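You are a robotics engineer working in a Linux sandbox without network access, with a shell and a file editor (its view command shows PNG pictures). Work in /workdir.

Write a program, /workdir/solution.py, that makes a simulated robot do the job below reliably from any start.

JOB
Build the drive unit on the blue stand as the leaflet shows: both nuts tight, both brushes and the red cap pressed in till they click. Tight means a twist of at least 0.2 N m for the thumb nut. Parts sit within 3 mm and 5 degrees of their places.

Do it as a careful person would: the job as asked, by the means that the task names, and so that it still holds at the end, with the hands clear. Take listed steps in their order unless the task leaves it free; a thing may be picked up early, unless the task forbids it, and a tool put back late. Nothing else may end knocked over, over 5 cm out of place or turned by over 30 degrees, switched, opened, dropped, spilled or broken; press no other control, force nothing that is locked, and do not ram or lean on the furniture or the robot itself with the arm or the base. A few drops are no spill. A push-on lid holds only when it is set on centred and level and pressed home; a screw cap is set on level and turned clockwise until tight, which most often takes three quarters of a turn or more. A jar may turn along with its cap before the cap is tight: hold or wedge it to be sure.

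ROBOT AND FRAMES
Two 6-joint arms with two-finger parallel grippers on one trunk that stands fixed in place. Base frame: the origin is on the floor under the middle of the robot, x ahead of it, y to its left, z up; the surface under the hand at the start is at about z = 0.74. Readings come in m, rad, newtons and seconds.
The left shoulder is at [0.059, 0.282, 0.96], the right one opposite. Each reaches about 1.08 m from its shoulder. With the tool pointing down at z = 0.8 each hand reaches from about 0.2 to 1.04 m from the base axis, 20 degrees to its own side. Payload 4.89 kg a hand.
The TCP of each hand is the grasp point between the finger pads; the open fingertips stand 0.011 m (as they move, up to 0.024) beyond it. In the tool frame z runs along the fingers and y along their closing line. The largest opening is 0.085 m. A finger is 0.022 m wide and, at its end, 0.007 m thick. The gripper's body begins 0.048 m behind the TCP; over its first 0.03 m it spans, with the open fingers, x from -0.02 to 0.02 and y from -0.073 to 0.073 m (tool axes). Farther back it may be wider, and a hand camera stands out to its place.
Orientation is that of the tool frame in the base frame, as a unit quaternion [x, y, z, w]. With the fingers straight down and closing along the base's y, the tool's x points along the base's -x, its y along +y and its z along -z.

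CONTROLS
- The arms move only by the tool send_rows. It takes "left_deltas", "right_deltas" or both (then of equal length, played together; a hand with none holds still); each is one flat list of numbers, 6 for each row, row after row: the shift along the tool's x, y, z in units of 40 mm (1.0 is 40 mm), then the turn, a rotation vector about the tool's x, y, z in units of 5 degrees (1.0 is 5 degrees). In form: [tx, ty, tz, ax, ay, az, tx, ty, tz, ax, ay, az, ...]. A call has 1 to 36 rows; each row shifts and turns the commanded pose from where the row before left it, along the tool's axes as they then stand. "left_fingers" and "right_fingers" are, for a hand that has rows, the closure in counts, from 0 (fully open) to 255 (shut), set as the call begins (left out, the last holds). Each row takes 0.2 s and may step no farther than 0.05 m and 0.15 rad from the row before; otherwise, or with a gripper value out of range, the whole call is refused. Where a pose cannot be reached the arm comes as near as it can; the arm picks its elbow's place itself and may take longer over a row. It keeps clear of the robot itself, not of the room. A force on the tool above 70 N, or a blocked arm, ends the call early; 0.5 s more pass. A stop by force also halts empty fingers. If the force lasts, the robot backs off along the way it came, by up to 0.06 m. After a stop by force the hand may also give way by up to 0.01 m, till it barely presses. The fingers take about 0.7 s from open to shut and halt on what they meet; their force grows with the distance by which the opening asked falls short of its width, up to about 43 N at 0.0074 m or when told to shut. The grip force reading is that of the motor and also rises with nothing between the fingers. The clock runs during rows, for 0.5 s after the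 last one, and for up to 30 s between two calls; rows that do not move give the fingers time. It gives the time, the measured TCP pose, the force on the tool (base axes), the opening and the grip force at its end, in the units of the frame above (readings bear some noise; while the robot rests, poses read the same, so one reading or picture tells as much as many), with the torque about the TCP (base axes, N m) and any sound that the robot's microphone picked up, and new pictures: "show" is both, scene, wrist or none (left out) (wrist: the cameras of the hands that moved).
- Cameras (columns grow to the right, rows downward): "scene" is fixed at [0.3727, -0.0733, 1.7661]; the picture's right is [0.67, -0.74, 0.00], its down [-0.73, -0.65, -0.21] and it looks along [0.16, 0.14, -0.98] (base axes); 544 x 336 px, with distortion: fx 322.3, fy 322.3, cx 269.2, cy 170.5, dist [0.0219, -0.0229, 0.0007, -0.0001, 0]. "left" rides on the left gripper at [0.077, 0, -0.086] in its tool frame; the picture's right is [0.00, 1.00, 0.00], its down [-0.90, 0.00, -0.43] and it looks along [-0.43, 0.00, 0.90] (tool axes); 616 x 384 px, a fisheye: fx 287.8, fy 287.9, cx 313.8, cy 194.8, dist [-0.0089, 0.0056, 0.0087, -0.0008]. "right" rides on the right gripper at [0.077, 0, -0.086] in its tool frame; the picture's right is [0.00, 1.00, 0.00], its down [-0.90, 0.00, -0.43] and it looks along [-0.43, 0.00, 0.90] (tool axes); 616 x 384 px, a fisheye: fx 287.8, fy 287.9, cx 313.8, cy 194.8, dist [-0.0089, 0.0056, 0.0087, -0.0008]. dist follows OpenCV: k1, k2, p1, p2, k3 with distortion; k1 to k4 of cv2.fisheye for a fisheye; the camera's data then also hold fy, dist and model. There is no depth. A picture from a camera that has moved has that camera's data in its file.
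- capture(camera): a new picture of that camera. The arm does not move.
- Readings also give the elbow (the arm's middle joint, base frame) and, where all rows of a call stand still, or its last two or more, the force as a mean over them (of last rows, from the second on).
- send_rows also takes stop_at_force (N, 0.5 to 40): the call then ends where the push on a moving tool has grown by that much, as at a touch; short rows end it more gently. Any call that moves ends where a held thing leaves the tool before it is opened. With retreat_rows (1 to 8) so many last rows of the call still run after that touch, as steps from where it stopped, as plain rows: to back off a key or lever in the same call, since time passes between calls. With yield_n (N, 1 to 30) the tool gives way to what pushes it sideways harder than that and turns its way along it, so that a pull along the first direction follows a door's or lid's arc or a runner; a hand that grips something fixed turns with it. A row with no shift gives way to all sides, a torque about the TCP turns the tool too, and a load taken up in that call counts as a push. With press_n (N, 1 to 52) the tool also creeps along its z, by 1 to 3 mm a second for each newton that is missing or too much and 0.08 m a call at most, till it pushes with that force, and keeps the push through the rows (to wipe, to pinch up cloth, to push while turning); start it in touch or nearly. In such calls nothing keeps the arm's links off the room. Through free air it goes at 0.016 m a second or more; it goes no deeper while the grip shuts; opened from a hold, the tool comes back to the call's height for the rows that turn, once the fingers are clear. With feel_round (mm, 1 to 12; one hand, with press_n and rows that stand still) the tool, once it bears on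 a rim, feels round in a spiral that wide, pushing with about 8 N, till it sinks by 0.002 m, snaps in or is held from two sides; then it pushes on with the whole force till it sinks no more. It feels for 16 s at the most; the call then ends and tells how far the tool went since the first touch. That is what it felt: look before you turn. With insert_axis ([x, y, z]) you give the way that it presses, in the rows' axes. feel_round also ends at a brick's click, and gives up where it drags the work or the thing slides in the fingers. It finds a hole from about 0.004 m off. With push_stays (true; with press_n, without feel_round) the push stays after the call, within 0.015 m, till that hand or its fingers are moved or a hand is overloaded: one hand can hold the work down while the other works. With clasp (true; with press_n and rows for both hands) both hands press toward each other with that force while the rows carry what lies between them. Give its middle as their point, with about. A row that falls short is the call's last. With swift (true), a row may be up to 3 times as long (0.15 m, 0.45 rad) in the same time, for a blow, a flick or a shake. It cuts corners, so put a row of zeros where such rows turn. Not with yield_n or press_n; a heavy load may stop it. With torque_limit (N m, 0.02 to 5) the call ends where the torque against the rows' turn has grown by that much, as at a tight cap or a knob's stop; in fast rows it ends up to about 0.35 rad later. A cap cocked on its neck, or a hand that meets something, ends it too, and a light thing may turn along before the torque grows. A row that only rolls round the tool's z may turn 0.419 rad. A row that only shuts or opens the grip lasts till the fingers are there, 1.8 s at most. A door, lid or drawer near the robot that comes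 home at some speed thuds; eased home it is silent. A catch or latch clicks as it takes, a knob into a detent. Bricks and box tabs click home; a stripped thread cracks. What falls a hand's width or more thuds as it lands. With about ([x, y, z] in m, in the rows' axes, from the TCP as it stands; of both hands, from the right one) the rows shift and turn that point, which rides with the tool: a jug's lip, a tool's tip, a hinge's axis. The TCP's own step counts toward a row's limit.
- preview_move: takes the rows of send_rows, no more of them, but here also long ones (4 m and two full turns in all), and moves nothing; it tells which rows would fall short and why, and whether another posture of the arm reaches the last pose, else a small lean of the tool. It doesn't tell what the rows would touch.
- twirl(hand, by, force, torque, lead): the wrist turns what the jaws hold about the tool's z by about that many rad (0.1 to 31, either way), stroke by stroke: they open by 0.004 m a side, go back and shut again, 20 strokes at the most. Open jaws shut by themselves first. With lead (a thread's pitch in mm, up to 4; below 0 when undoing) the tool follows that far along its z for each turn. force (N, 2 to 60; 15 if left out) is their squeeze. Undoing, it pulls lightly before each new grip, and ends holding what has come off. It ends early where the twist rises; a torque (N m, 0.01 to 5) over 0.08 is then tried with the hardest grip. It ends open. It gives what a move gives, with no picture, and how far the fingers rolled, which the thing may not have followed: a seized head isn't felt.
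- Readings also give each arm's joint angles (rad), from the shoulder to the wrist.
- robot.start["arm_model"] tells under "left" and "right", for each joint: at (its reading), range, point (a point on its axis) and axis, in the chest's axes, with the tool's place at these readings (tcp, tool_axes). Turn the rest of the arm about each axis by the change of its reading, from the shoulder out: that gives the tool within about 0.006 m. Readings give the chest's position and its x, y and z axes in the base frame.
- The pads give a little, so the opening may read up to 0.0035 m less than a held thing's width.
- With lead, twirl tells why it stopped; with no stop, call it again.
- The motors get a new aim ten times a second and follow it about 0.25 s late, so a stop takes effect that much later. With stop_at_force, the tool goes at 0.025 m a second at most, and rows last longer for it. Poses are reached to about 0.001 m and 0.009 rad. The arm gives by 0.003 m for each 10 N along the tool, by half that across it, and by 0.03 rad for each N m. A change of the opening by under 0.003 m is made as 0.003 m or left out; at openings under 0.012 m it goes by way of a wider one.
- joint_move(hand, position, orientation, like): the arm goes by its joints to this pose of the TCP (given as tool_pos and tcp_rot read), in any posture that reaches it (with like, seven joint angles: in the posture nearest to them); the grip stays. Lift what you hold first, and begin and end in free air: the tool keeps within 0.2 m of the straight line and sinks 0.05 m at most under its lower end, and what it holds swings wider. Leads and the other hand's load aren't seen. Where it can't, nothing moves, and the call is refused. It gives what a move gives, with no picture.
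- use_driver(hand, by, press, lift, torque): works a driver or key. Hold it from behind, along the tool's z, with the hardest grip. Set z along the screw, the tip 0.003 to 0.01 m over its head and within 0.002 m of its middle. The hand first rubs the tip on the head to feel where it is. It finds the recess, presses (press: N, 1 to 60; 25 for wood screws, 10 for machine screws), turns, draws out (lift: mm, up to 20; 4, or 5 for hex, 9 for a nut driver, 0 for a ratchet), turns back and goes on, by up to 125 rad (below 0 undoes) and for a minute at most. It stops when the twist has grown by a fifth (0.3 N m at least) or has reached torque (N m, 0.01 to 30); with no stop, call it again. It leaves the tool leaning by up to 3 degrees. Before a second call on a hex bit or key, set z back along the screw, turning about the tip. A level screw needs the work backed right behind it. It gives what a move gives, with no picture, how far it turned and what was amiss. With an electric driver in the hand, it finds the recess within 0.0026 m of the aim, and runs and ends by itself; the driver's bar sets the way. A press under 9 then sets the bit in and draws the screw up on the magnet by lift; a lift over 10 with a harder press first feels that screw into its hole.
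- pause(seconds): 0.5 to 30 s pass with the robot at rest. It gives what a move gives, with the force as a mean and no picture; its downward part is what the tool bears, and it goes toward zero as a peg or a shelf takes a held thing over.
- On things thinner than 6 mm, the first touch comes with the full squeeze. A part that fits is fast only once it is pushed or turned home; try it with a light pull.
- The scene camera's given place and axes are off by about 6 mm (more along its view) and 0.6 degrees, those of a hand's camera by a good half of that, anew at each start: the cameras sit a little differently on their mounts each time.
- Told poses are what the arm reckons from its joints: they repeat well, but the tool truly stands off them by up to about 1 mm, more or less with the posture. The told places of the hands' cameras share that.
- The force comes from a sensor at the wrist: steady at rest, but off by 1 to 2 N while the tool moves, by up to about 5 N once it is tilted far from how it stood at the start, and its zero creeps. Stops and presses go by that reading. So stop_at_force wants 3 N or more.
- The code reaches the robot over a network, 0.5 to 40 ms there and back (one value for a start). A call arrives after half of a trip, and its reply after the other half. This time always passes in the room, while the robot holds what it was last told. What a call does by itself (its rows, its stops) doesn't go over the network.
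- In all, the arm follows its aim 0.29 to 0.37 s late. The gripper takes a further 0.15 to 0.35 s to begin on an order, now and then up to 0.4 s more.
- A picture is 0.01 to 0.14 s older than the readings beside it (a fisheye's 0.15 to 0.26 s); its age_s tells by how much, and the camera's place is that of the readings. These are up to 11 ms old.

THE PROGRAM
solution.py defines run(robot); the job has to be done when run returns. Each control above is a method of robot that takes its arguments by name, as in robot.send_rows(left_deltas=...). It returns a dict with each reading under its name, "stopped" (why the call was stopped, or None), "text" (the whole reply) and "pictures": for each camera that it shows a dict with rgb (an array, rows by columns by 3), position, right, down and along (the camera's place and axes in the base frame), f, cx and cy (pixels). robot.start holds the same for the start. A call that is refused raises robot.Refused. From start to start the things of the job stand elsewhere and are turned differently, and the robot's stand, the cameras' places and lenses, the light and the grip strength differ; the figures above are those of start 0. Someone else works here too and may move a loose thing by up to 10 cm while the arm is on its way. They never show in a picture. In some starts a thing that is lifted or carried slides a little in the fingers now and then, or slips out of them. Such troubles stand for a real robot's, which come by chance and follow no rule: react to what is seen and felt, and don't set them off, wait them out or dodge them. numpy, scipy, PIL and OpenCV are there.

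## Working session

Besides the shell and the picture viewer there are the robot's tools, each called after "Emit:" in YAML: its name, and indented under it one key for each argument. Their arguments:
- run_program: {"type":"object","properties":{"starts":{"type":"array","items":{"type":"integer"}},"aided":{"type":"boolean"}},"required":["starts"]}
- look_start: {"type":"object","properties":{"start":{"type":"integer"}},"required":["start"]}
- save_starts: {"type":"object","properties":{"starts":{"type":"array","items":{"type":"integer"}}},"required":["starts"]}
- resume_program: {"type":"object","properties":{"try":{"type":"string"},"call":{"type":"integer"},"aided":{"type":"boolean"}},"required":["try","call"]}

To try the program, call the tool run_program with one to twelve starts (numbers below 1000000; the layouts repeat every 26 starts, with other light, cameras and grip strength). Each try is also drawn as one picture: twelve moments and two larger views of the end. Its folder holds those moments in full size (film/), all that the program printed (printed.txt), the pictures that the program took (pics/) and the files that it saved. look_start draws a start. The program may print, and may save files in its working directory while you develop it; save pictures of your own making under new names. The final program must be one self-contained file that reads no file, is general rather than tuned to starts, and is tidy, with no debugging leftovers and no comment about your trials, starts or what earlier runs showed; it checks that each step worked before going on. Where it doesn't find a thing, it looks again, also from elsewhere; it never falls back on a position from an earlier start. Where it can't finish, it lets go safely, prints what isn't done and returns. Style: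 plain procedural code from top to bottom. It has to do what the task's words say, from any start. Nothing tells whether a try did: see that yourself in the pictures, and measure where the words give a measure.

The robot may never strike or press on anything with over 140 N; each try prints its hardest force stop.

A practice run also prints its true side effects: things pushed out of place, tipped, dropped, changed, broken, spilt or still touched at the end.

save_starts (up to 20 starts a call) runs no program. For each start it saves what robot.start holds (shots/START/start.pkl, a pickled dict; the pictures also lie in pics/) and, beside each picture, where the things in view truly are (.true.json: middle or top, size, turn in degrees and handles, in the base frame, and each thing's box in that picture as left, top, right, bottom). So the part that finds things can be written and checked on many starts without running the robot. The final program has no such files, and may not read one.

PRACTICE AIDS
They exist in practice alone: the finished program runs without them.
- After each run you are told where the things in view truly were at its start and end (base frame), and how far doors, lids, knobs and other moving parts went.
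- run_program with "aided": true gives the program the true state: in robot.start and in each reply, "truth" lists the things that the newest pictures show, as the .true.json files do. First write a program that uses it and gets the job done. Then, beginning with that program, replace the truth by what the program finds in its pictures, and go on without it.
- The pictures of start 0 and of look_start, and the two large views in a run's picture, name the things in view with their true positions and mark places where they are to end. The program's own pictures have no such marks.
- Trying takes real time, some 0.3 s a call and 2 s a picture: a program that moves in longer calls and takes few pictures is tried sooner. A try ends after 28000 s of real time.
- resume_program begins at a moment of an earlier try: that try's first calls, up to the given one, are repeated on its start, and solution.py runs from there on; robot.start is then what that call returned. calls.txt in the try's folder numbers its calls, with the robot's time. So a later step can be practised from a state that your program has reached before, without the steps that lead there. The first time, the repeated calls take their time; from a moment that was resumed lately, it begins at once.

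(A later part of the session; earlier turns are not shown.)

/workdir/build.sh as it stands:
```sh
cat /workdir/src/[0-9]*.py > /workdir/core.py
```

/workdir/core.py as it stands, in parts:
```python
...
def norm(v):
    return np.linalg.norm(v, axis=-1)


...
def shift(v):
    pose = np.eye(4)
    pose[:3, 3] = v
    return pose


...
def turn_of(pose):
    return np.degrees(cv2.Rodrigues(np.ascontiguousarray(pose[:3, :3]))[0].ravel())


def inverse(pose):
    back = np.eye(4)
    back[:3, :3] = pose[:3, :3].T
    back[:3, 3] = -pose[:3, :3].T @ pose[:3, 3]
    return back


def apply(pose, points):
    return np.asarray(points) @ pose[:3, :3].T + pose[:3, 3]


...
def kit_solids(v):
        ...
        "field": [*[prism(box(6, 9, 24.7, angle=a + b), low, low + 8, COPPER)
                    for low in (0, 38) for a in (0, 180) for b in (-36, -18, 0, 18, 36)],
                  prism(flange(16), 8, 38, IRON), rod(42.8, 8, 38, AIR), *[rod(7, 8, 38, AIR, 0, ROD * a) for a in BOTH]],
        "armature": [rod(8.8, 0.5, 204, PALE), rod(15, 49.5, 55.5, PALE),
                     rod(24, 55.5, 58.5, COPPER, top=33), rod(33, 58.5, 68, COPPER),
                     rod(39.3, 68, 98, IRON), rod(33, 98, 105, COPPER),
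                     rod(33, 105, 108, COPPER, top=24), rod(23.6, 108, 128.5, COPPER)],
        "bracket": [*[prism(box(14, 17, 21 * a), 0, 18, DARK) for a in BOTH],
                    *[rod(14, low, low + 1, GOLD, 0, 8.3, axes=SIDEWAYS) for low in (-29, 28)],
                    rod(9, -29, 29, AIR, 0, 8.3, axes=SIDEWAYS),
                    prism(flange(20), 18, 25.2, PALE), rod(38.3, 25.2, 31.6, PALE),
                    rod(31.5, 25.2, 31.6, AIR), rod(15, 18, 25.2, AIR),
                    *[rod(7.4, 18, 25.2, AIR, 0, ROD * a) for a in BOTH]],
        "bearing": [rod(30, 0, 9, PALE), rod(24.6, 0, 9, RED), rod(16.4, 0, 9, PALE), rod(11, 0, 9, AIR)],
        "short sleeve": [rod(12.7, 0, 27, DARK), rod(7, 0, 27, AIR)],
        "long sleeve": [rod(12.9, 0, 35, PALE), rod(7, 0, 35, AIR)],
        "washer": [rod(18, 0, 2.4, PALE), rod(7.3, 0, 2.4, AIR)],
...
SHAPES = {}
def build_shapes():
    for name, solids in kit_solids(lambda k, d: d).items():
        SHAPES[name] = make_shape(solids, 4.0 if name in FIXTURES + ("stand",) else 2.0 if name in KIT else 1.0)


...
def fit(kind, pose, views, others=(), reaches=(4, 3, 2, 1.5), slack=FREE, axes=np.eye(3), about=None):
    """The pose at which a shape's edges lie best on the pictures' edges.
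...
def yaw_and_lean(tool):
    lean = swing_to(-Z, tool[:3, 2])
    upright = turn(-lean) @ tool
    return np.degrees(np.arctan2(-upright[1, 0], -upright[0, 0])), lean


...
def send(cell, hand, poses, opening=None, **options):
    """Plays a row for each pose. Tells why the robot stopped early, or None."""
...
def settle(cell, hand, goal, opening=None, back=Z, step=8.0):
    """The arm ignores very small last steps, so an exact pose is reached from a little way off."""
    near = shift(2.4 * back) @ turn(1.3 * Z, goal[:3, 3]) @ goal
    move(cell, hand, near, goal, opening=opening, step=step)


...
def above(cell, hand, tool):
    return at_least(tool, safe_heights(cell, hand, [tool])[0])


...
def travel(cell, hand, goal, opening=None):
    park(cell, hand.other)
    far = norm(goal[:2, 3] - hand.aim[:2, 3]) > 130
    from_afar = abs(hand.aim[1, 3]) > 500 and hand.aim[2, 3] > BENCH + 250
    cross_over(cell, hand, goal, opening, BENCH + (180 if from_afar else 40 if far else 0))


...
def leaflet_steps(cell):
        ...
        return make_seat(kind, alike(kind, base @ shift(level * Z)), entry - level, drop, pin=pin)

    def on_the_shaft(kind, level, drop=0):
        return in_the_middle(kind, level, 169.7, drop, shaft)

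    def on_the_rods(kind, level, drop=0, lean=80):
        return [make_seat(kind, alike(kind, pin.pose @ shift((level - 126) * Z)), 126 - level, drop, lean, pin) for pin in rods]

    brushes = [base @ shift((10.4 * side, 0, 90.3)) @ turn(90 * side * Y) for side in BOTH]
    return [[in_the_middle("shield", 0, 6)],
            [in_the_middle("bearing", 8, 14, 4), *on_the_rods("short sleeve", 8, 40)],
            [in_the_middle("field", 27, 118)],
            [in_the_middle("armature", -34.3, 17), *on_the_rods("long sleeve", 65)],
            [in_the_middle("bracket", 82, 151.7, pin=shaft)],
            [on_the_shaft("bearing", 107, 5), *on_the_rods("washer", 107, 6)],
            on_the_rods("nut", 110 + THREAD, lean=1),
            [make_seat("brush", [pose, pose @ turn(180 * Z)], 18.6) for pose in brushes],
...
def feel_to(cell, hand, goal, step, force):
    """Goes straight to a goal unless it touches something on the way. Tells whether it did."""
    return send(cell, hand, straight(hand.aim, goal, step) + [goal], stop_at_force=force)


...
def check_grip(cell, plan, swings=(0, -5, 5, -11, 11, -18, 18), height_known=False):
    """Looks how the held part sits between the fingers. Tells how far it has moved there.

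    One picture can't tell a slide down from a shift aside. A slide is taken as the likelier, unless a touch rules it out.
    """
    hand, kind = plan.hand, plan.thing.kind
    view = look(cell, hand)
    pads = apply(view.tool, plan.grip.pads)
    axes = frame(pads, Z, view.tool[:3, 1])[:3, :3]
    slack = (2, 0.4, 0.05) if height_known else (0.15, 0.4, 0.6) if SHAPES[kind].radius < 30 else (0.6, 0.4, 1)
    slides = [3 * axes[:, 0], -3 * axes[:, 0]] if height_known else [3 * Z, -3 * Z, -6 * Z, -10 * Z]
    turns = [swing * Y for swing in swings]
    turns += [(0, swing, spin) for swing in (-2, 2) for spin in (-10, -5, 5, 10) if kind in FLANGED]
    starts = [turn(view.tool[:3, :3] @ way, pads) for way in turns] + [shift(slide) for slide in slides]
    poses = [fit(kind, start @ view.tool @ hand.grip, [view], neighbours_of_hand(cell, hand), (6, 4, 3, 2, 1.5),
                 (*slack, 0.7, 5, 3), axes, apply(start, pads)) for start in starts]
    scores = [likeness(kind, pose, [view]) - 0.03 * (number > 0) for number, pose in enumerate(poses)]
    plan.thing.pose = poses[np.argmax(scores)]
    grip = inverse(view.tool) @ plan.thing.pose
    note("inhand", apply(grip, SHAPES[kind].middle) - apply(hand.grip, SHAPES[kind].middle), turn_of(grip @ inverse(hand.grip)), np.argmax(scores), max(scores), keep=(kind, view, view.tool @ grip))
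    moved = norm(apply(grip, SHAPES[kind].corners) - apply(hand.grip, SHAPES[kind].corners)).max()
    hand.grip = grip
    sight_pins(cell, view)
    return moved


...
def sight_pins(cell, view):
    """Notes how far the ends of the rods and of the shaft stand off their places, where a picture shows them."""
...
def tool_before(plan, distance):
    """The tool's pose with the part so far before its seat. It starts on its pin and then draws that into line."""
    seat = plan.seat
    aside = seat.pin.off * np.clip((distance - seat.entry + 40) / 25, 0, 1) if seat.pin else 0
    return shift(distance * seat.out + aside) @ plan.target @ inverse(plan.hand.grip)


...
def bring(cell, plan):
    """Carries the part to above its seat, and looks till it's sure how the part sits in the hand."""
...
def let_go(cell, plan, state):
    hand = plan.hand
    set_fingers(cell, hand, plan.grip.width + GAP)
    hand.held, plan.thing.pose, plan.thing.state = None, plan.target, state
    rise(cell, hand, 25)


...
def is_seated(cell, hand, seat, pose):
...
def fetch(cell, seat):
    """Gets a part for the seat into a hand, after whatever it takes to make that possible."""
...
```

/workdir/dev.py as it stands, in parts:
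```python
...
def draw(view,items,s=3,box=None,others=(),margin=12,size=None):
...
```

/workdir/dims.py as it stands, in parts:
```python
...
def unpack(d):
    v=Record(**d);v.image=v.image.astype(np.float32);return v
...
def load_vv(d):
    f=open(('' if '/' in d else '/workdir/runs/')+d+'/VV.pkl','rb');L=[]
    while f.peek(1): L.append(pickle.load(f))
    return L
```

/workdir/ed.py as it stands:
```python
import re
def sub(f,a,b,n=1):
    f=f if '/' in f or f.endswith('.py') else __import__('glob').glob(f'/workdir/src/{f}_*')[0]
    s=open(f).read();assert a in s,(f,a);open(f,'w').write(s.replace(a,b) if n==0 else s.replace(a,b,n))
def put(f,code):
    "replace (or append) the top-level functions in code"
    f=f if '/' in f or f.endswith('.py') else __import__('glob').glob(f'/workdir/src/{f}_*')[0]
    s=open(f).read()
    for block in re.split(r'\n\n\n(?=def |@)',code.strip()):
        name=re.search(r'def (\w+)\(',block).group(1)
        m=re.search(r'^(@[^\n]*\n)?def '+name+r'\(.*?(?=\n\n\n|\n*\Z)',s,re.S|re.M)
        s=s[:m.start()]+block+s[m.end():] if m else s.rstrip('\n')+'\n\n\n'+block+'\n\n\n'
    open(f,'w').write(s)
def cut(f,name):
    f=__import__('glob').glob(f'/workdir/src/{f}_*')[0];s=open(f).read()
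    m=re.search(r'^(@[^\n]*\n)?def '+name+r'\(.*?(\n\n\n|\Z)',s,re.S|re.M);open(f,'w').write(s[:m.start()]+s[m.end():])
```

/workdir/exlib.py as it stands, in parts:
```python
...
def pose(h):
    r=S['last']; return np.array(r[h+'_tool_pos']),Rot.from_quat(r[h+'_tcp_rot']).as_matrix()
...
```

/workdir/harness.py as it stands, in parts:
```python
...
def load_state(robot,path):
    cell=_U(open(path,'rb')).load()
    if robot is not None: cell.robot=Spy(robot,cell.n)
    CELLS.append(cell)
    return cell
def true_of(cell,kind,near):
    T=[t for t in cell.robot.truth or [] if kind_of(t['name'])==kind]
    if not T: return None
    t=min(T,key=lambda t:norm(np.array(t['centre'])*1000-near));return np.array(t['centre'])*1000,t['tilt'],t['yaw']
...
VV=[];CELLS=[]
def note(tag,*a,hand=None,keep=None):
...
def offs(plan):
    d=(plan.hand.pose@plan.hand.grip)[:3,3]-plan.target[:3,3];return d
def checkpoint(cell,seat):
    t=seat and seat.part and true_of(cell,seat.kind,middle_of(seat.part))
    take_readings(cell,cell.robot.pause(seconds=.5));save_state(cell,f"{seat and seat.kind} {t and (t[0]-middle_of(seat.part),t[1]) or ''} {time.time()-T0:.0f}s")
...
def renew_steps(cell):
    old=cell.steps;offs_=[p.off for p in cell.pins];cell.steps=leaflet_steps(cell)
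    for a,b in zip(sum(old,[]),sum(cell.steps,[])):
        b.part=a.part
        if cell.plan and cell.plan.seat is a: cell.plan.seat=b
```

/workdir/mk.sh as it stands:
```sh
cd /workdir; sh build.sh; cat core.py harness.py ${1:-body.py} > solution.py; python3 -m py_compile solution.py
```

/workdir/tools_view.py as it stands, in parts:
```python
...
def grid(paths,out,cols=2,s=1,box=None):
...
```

View /workdir/view/a.png

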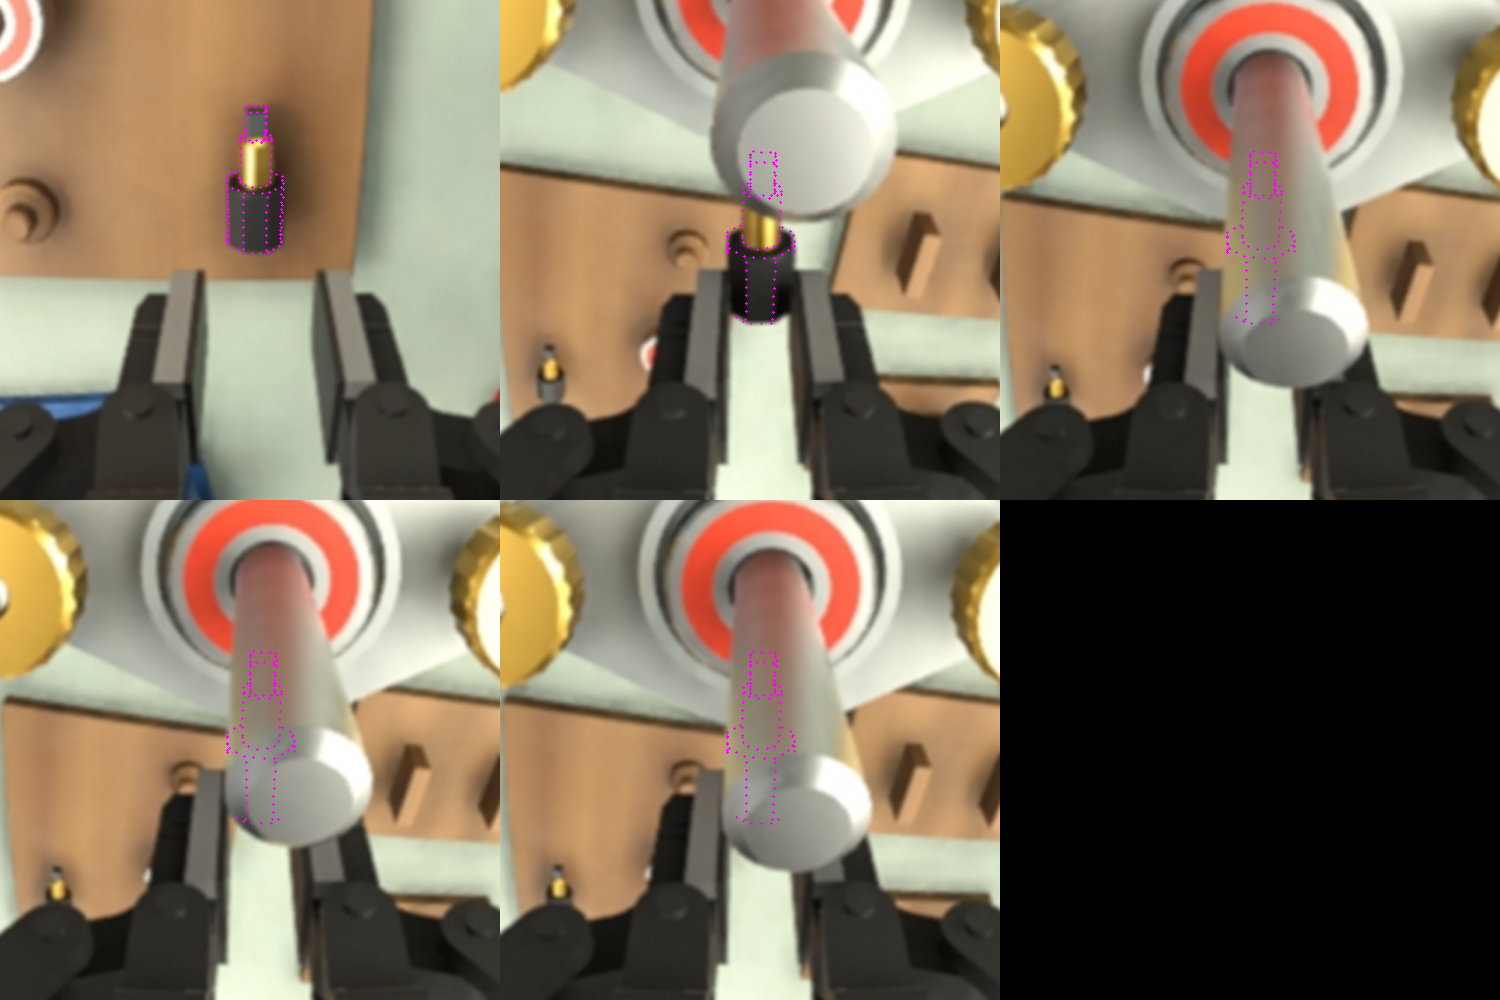

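```bash
cd /workdir
python3 - <<'E'
from ed import *
sub('78','0, 90.3))','0, 91.1))')
sub('25','0, 8.3, axes','0, 9, axes',0)
sub('80','''    hand.grip = grip
    sight_pins(cell, view)
    return moved''','''    if moved < 1.8 and SHAPES[kind].radius < 30 and not height_known:
        grip = shift((apply(grip, SHAPES[kind].middle) - apply(hand.grip, SHAPES[kind].middle)) * Y) @ hand.grip
    hand.grip, hand.view = grip, view
    sight_pins(cell, view)
    return moved''')
E
cat > body.py <<'E'
def run(robot):
    build_shapes();cell=load_state(robot,'/workdir/runs/024_start20/state_445.pkl');renew_steps(cell)
    for seat,ds in zip(cell.steps[7],((18,15,12,9,7,5.8,4.6),(18,15,12,9,7,5.8,4.6,3.4,2.2,1,-.2,-1.4,-2.6,-3.8,-5,-6.2,-7.4))):
        plan=fetch(cell,seat);bring(cell,plan);hand=plan.hand
        b=cell.steps[4][0].part;others=[t for t in cell.things if t.state!='loose' and t is not b]
        seen=fit('bracket',b.pose,[hand.view],others,slack=(1,1,.01,.01,.01,2));note('br',seen[:3,3]-b.pose[:3,3],turn_of(seen@inverse(b.pose)),keep=('bracket',hand.view,seen))
        plan.target=seen@inverse(b.pose)@plan.target
        near=tool_before(plan,seat.entry+8)
        travel(cell,hand,above(cell,hand,near));print(feel_to(cell,hand,near,5,4))
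        settle(cell,hand,tool_before(plan,seat.entry+3),back=seat.out);print(yaw_and_lean(hand.pose),seat.out)
        for d in ds:
            send(cell,hand,[tool_before(plan,d)]*3,show='scene');note(d,offs(plan),true_of(cell,'bracket',plan.target[:3,3]),hand=hand)
            if d==4.6: checkpoint(cell,None)
            if 'click' in cell.reply['text'] or norm(hand.force)>22: break
        let_go(cell,plan,'fixed');seat.part=plan.thing;is_seated(cell,hand,seat,plan.target)
        send(cell,hand,[hand.aim],show='scene');print(true_of(cell,'brush',plan.target[:3,3]))
E
sh mk.sh
```

```text
(no output)
```

Emit:
resume_program:
  try: "024_start20"
  call: 445
  aided: true

```text
start 20: the program ran to its end; ended at 1219 s after 70 calls; force stops 0; side effects: mb nut1 on the floor; picture: runs/025_start20/film.png
truly, at the start (base frame, m): end shield middle [0.653, 0.159, 0.803], turned -3.0 degrees; field stack middle [0.719, 0.3, 0.763], turned -50.0 degrees; motor armature middle [0.703, -0.194, 0.76], turned 84.0 degrees; brush bracket middle [0.743, -0.087, 0.757], turned 173.0 degrees; ball bearing middle [0.587, -0.136, 0.759], turned -98.0 degrees; short sleeve middle [0.535, -0.07, 0.753], turned -72.0 degrees; long sleeve middle [0.547, 0.338, 0.757], turned 141.0 degrees; thick washer middle [0.507, 0.281, 0.758], turned -90.0 degrees; ball bearing middle [0.579, -0.19, 0.759], turned -98.0 degrees; short sleeve middle [0.456, 0.081, 0.753], turned 70.0 degrees; long sleeve middle [0.637, 0.247, 0.757], turned 122.0 degrees; thick washer middle [0.507, 0.227, 0.758], turned -90.0 degrees; shaft collar middle [0.406, 0.123, 0.747], turned 47.0 degrees; cooling fan middle [0.716, 0.015, 0.746], turned 131.0 degrees; belt pulley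 middle [0.421, -0.084, 0.749], turned -159.0 degrees; thumb nut middle [0.42, 0.263, 0.747], turned 86.0 degrees
truly, at the end (base frame, m): end shield middle [0.615, 0.0, 0.843], turned -90.0 degrees; field stack middle [0.615, -0.001, 0.83], turned -90.0 degrees; motor armature middle [0.615, 0.0, 0.848], turned 101.0 degrees; brush bracket middle [0.615, 0.0, 0.878], turned 90.0 degrees; ball bearing middle [0.615, 0.0, 0.892], turned -124.0 degrees; short sleeve middle [0.576, 0.0, 0.801], turned -124.0 degrees; thick washer middle [0.576, 0.0, 0.889], turned -89.0 degrees; ball bearing middle [0.579, -0.189, 0.759], turned -93.0 degrees; long sleeve middle [0.576, 0.0, 0.862], turned 122.0 degrees; thick washer middle [0.654, 0.0, 0.889], turned -90.0 degrees; shaft collar middle [0.406, 0.123, 0.747], turned 47.0 degrees; cooling fan middle [0.716, 0.015, 0.746], turned 131.0 degrees; belt pulley middle [0.421, -0.084, 0.749], turned -159.0 degrees; thumb nut middle [0.654, 0.0, 0.898], turned 61.0 degrees; carbon brush middle [0.615, -0.035, 0.87], turned -60.0 degrees; carbon brush middle [0.653, 0.103, 0.747], turned 113.0 degrees
 13.70 [2.17 0.13 0.65] True
   closely [-0.53 -0.4   0.  ] 0.77 0.74 #0
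   grasp  F[-0.1 -0.4  0.4] Tz0.03 o13.9 
   inhand [-0.05  0.42 -1.15] [0.04 3.05 0.59] 0 0.70 #1
   pin rod's end [ 0.06 -0.26] 0.61 #2
   pin rod's end [-0.64  0.34] 0.74 #3
   pin shaft's end [-0.01 -0.3 ] 0.76 #4
   br [ 0.24  0.1  -0.  ] [ 0.   -0.   -0.97] #5
None
(np.float64(-90.32416196140828), array([-3.08, -0.32,  0.  ])) [ 0. -1. -0.]
   18 [ -0.03 -18.     0.51] (array([615.,   0., 878.]), 0, 89.0) F[-0.4 -1.2  0.5] Tz0.00 o13.9 
   15 [  0.27 -14.8    0.41] (array([615.,   0., 878.]), 0, 89.0) F[-0.7 -1.5  0.2] Tz0.03 o13.9 
   12 [  0.37 -12.6    0.61] (array([615.,   0., 878.]), 0, 89.0) F[-0.8 -1.3  0.1] Tz0.02 o13.9 
   9 [ 0.47 -9.1   0.81] (array([615.,   0., 878.]), 0, 89.0) F[-1.6 -1.   0.2] Tz0.03 o13.9 
   7 [ 0.42 -6.8   0.61] (array([615.,   0., 878.]), 0, 89.0) F[-0.2 -1.   0.1] Tz0.03 o13.9 
   5.8 [-0.08 -5.7   0.61] (array([615.,   0., 878.]), 0, 89.0) F[-0.3 -1.4 -0.5] Tz0.04 o13.9 
   4.6 [ 0.42 -4.8   0.61] (array([615.,   0., 878.]), 0, 89.0) F[-0.8 -1.3 -0.8] Tz0.04 o13.9 
== state 473: None  1369s
   after [-0.13 -0.    0.28] 0.65 -0.04 #6
   pin rod's end [ 0.21 -0.33] 0.74 #7
   pin rod's end [0.49 0.53] 0.65 #8
(array([615., -34., 870.]), 97, -64.0)
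   PLAN brush right 90 13.70 [2.61 0.13 0.65] True
   closely [-0.52 -0.13  0.  ] 0.79 0.71 #9
   grasp  F[-0.7 -0.3  0.1] Tz0.02 o13.9 
   inhand [0.01 0.47 6.8 ] [ 0.04  2.2  -1.15] 9 0.45 #10
   inhand [-0.92  0.07 -5.99] [ 0.03 -8.    0.18] 7 0.43 #11
   inhand [-0.02  0.05 -1.43] [ 0.03 -3.92  0.15] 1 0.45 #12
   br [ 0.34 -0.34  0.  ] [ 0.    0.   -0.56] #13
None
(np.float64(-91.30027393930412), array([ 9.49, -0.03,  0.  ])) [-0.  1.  0.]
   18 [ 0.23 18.67  1.03] (array([615.,  -1., 878.]), 1, 89.0) F[-0.8  2.   0.8] Tz-0.03 o13.9 
   15 [-0.17 16.64  1.74] (array([615.,  -3., 879.]), 2, 90.0) F[-0.2  5.1  1.6] Tz0.01 o13.9 
   12 [-0.22 14.62  2.74] (array([615.,  -5., 879.]), 3, 90.0) F[0.1 6.8 3. ] Tz0.00 o13.9 
   9 [-0.32 14.44  2.86] (array([615.,  -6., 879.]), 3, 90.0) F[ 0.1 14.5  4.7] Tz0.00 o13.9 
   7 [-0.35 14.21  2.96] (array([615.,  -6., 879.]), 3, 90.0) F[ 1.  17.3  3.6] Tz0.01 o13.9 
   5.8 [-0.3  13.67  3.47] (array([615.,  -6., 879.]), 3, 90.0) F[ 0.2 20.5  4.7] Tz0.02 o13.9 
   4.6 [-0.33 12.71  3.93] (array([615.,  -6., 879.]), 3, 90.0) F[ 0.9 22.7  6.9] Tz0.04 o13.9 
== state 511: None  1537s
   after [ 0.02  0.05 -1.28] 0.30 0.07 #14
(array([615., -35., 870.]), 97, -60.0)
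```

```bash
cd /workdir; python3 - <<'E'
from dims import *
build_shapes();VV=load_vv('025_start20')
grid([draw(unpack(VV[i][2]),[('brush',VV[i][3])],size=500,box=[250,160,380,290]) for i in (0,1,6,9,10,12)],'view/a.png',cols=3)
E
```

```text
(no output)
```

View /workdir/view/a.png

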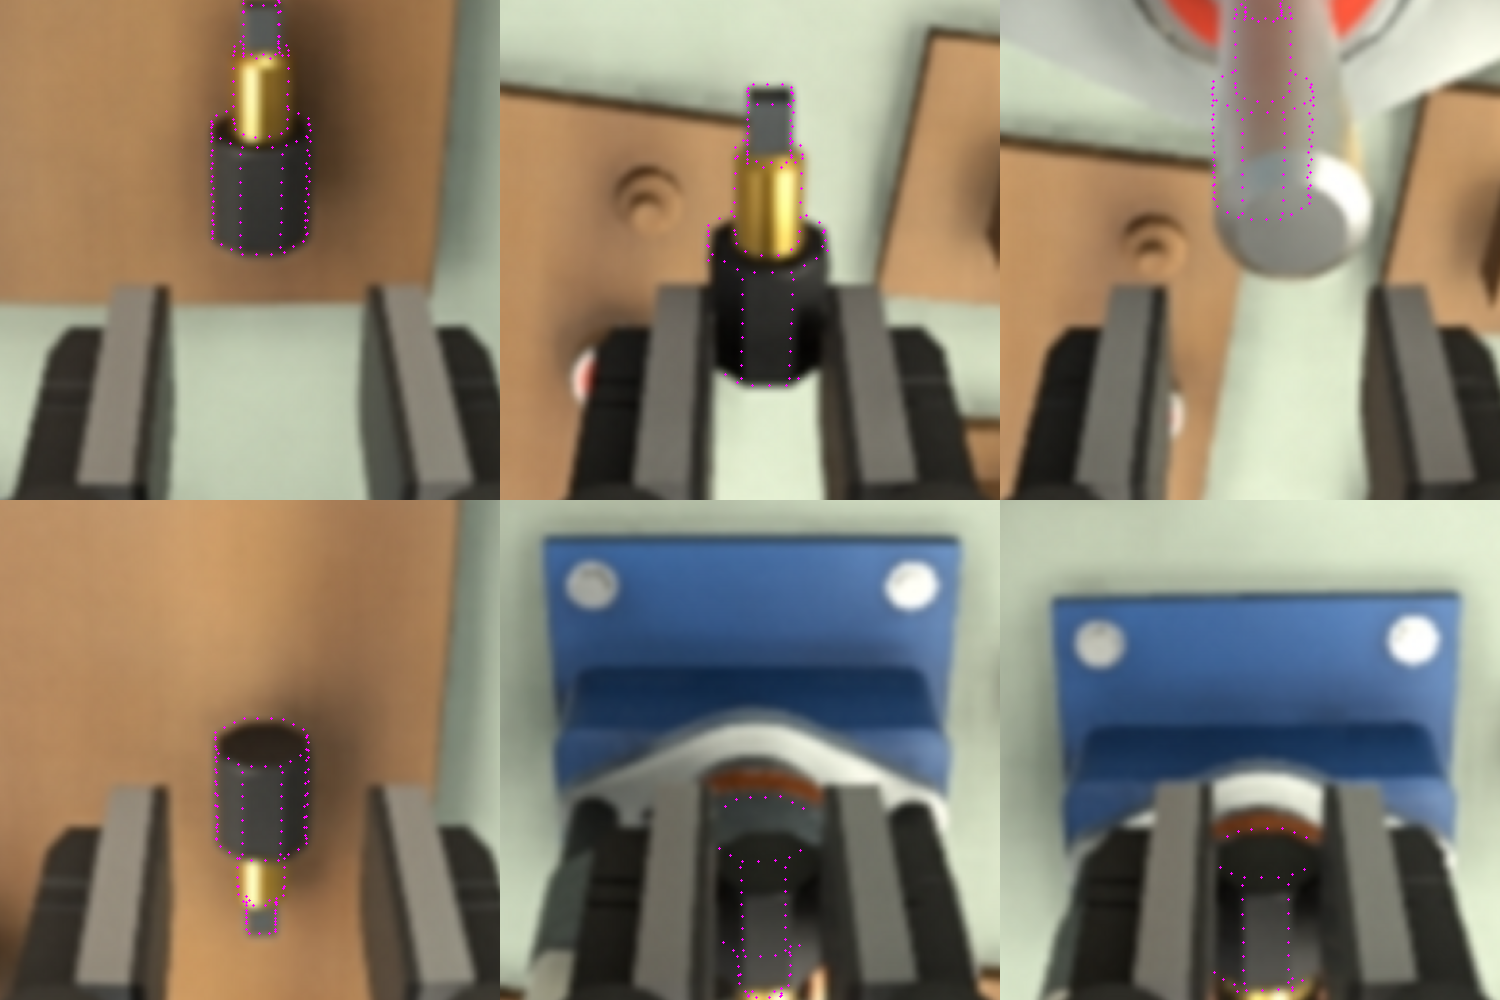

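View /workdir/runs/025_start20/film.png

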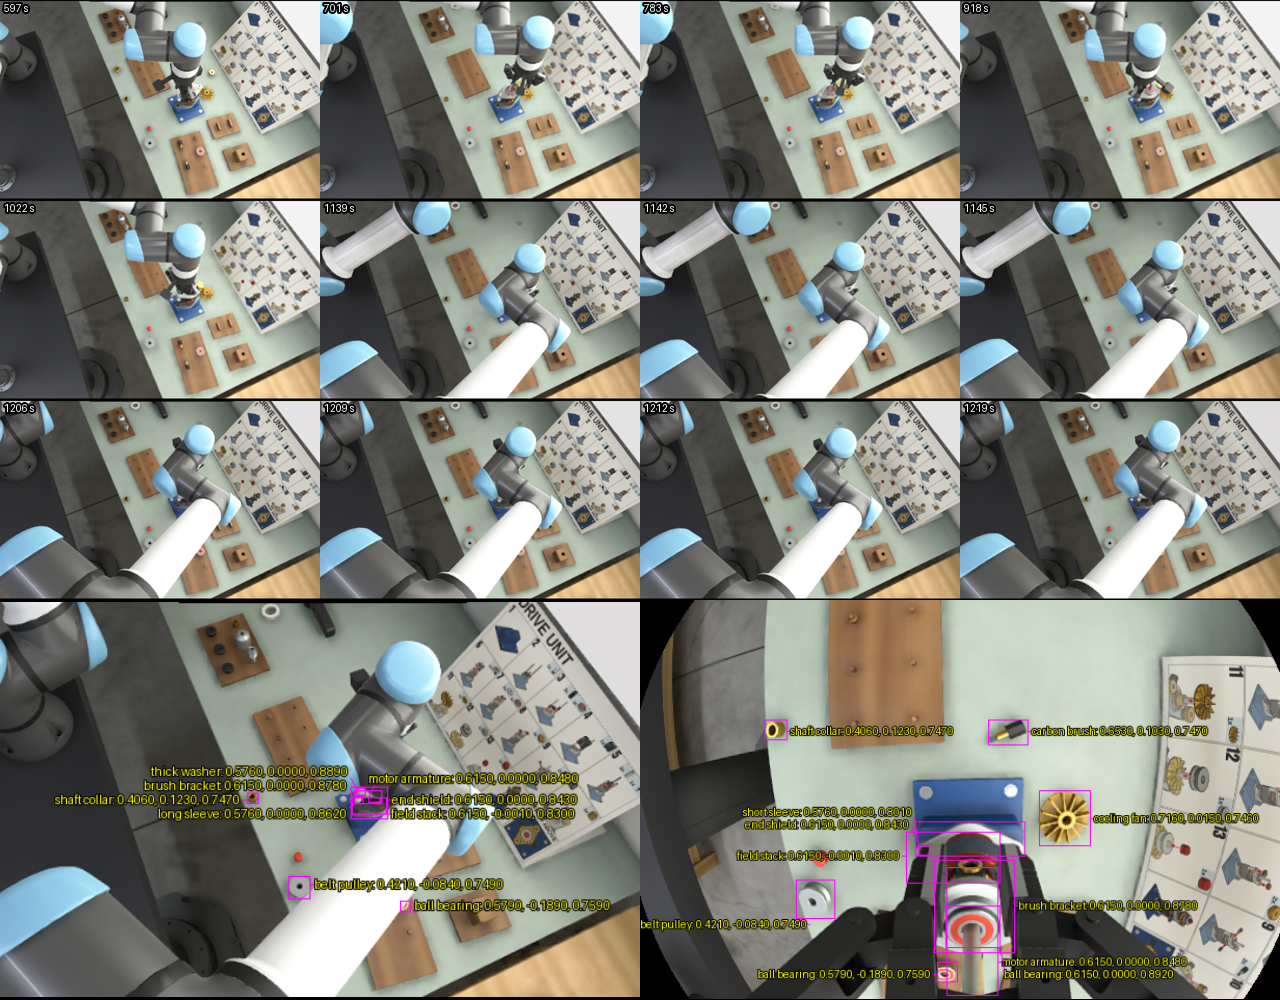

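```bash
cd /workdir; ls runs/025_start20/pics | head -20; ls runs/025_start20/pics | wc -l; sed -n '375,395p;438,448p' runs/025_start20/calls.txt | paste - <(sed -n '375,395p;438,448p' runs/024_start20/calls.txt) | cut -c1-200
```

```text
510_right.json
510_right.png
513_right.json
513_right.png
516_right.json
516_right.png
523_right.json
523_right.png
528_scene.json
528_scene.png
529_scene.json
529_scene.png
530_scene.json
530_scene.png
531_scene.json
531_scene.png
532_scene.json
532_scene.png
533_scene.json
533_scene.png
56
375 841.0 s send_rows	375 844.4 s send_rows
376 841.0 s capture	376 844.5 s capture
377 842.3 s pause	377 845.8 s pause
378 845.6 s send_rows	378 849.1 s send_rows
379 845.7 s capture	379 849.1 s capture
380 848.0 s send_rows	380 851.5 s send_rows
381 848.0 s capture	381 851.5 s capture
382 851.0 s send_rows	382 854.4 s send_rows
383 851.0 s capture	383 854.5 s capture
384 852.6 s send_rows	384 856.1 s send_rows
385 854.5 s send_rows	385 857.9 s send_rows
386 855.9 s send_rows	386 859.4 s send_rows
387 857.6 s send_rows	387 861.0 s send_rows
388 861.3 s send_rows	388 864.8 s send_rows
389 861.4 s capture	389 864.8 s capture
390 863.5 s send_rows	390 867.0 s send_rows
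391 864.7 s send_rows	391 869.1 s send_rows
392 867.8 s send_rows	392 872.1 s send_rows
393 871.6 s send_rows	393 876.0 s send_rows
394 877.2 s send_rows	394 880.4 s send_rows
395 879.3 s send_rows	395 884.5 s send_rows
438 1058.6 s send_rows	438 1056.1 s send_rows
439 1080.1 s twirl	439 1065.2 s twirl
440 1084.0 s send_rows	440 1068.6 s send_rows
441 1091.6 s twirl	441 1082.9 s twirl
442 1092.8 s send_rows	442 1084.3 s send_rows
443 1094.5 s send_rows	443 1086.0 s send_rows
444 1094.5 s capture	444 1086.0 s capture
445 1095.7 s pause	445 1087.2 s pause
446 1102.6 s send_rows	446 1093.3 s send_rows
447 1108.0 s send_rows	447 1098.7 s send_rows
448 1108.0 s capture	448 1098.7 s capture
```

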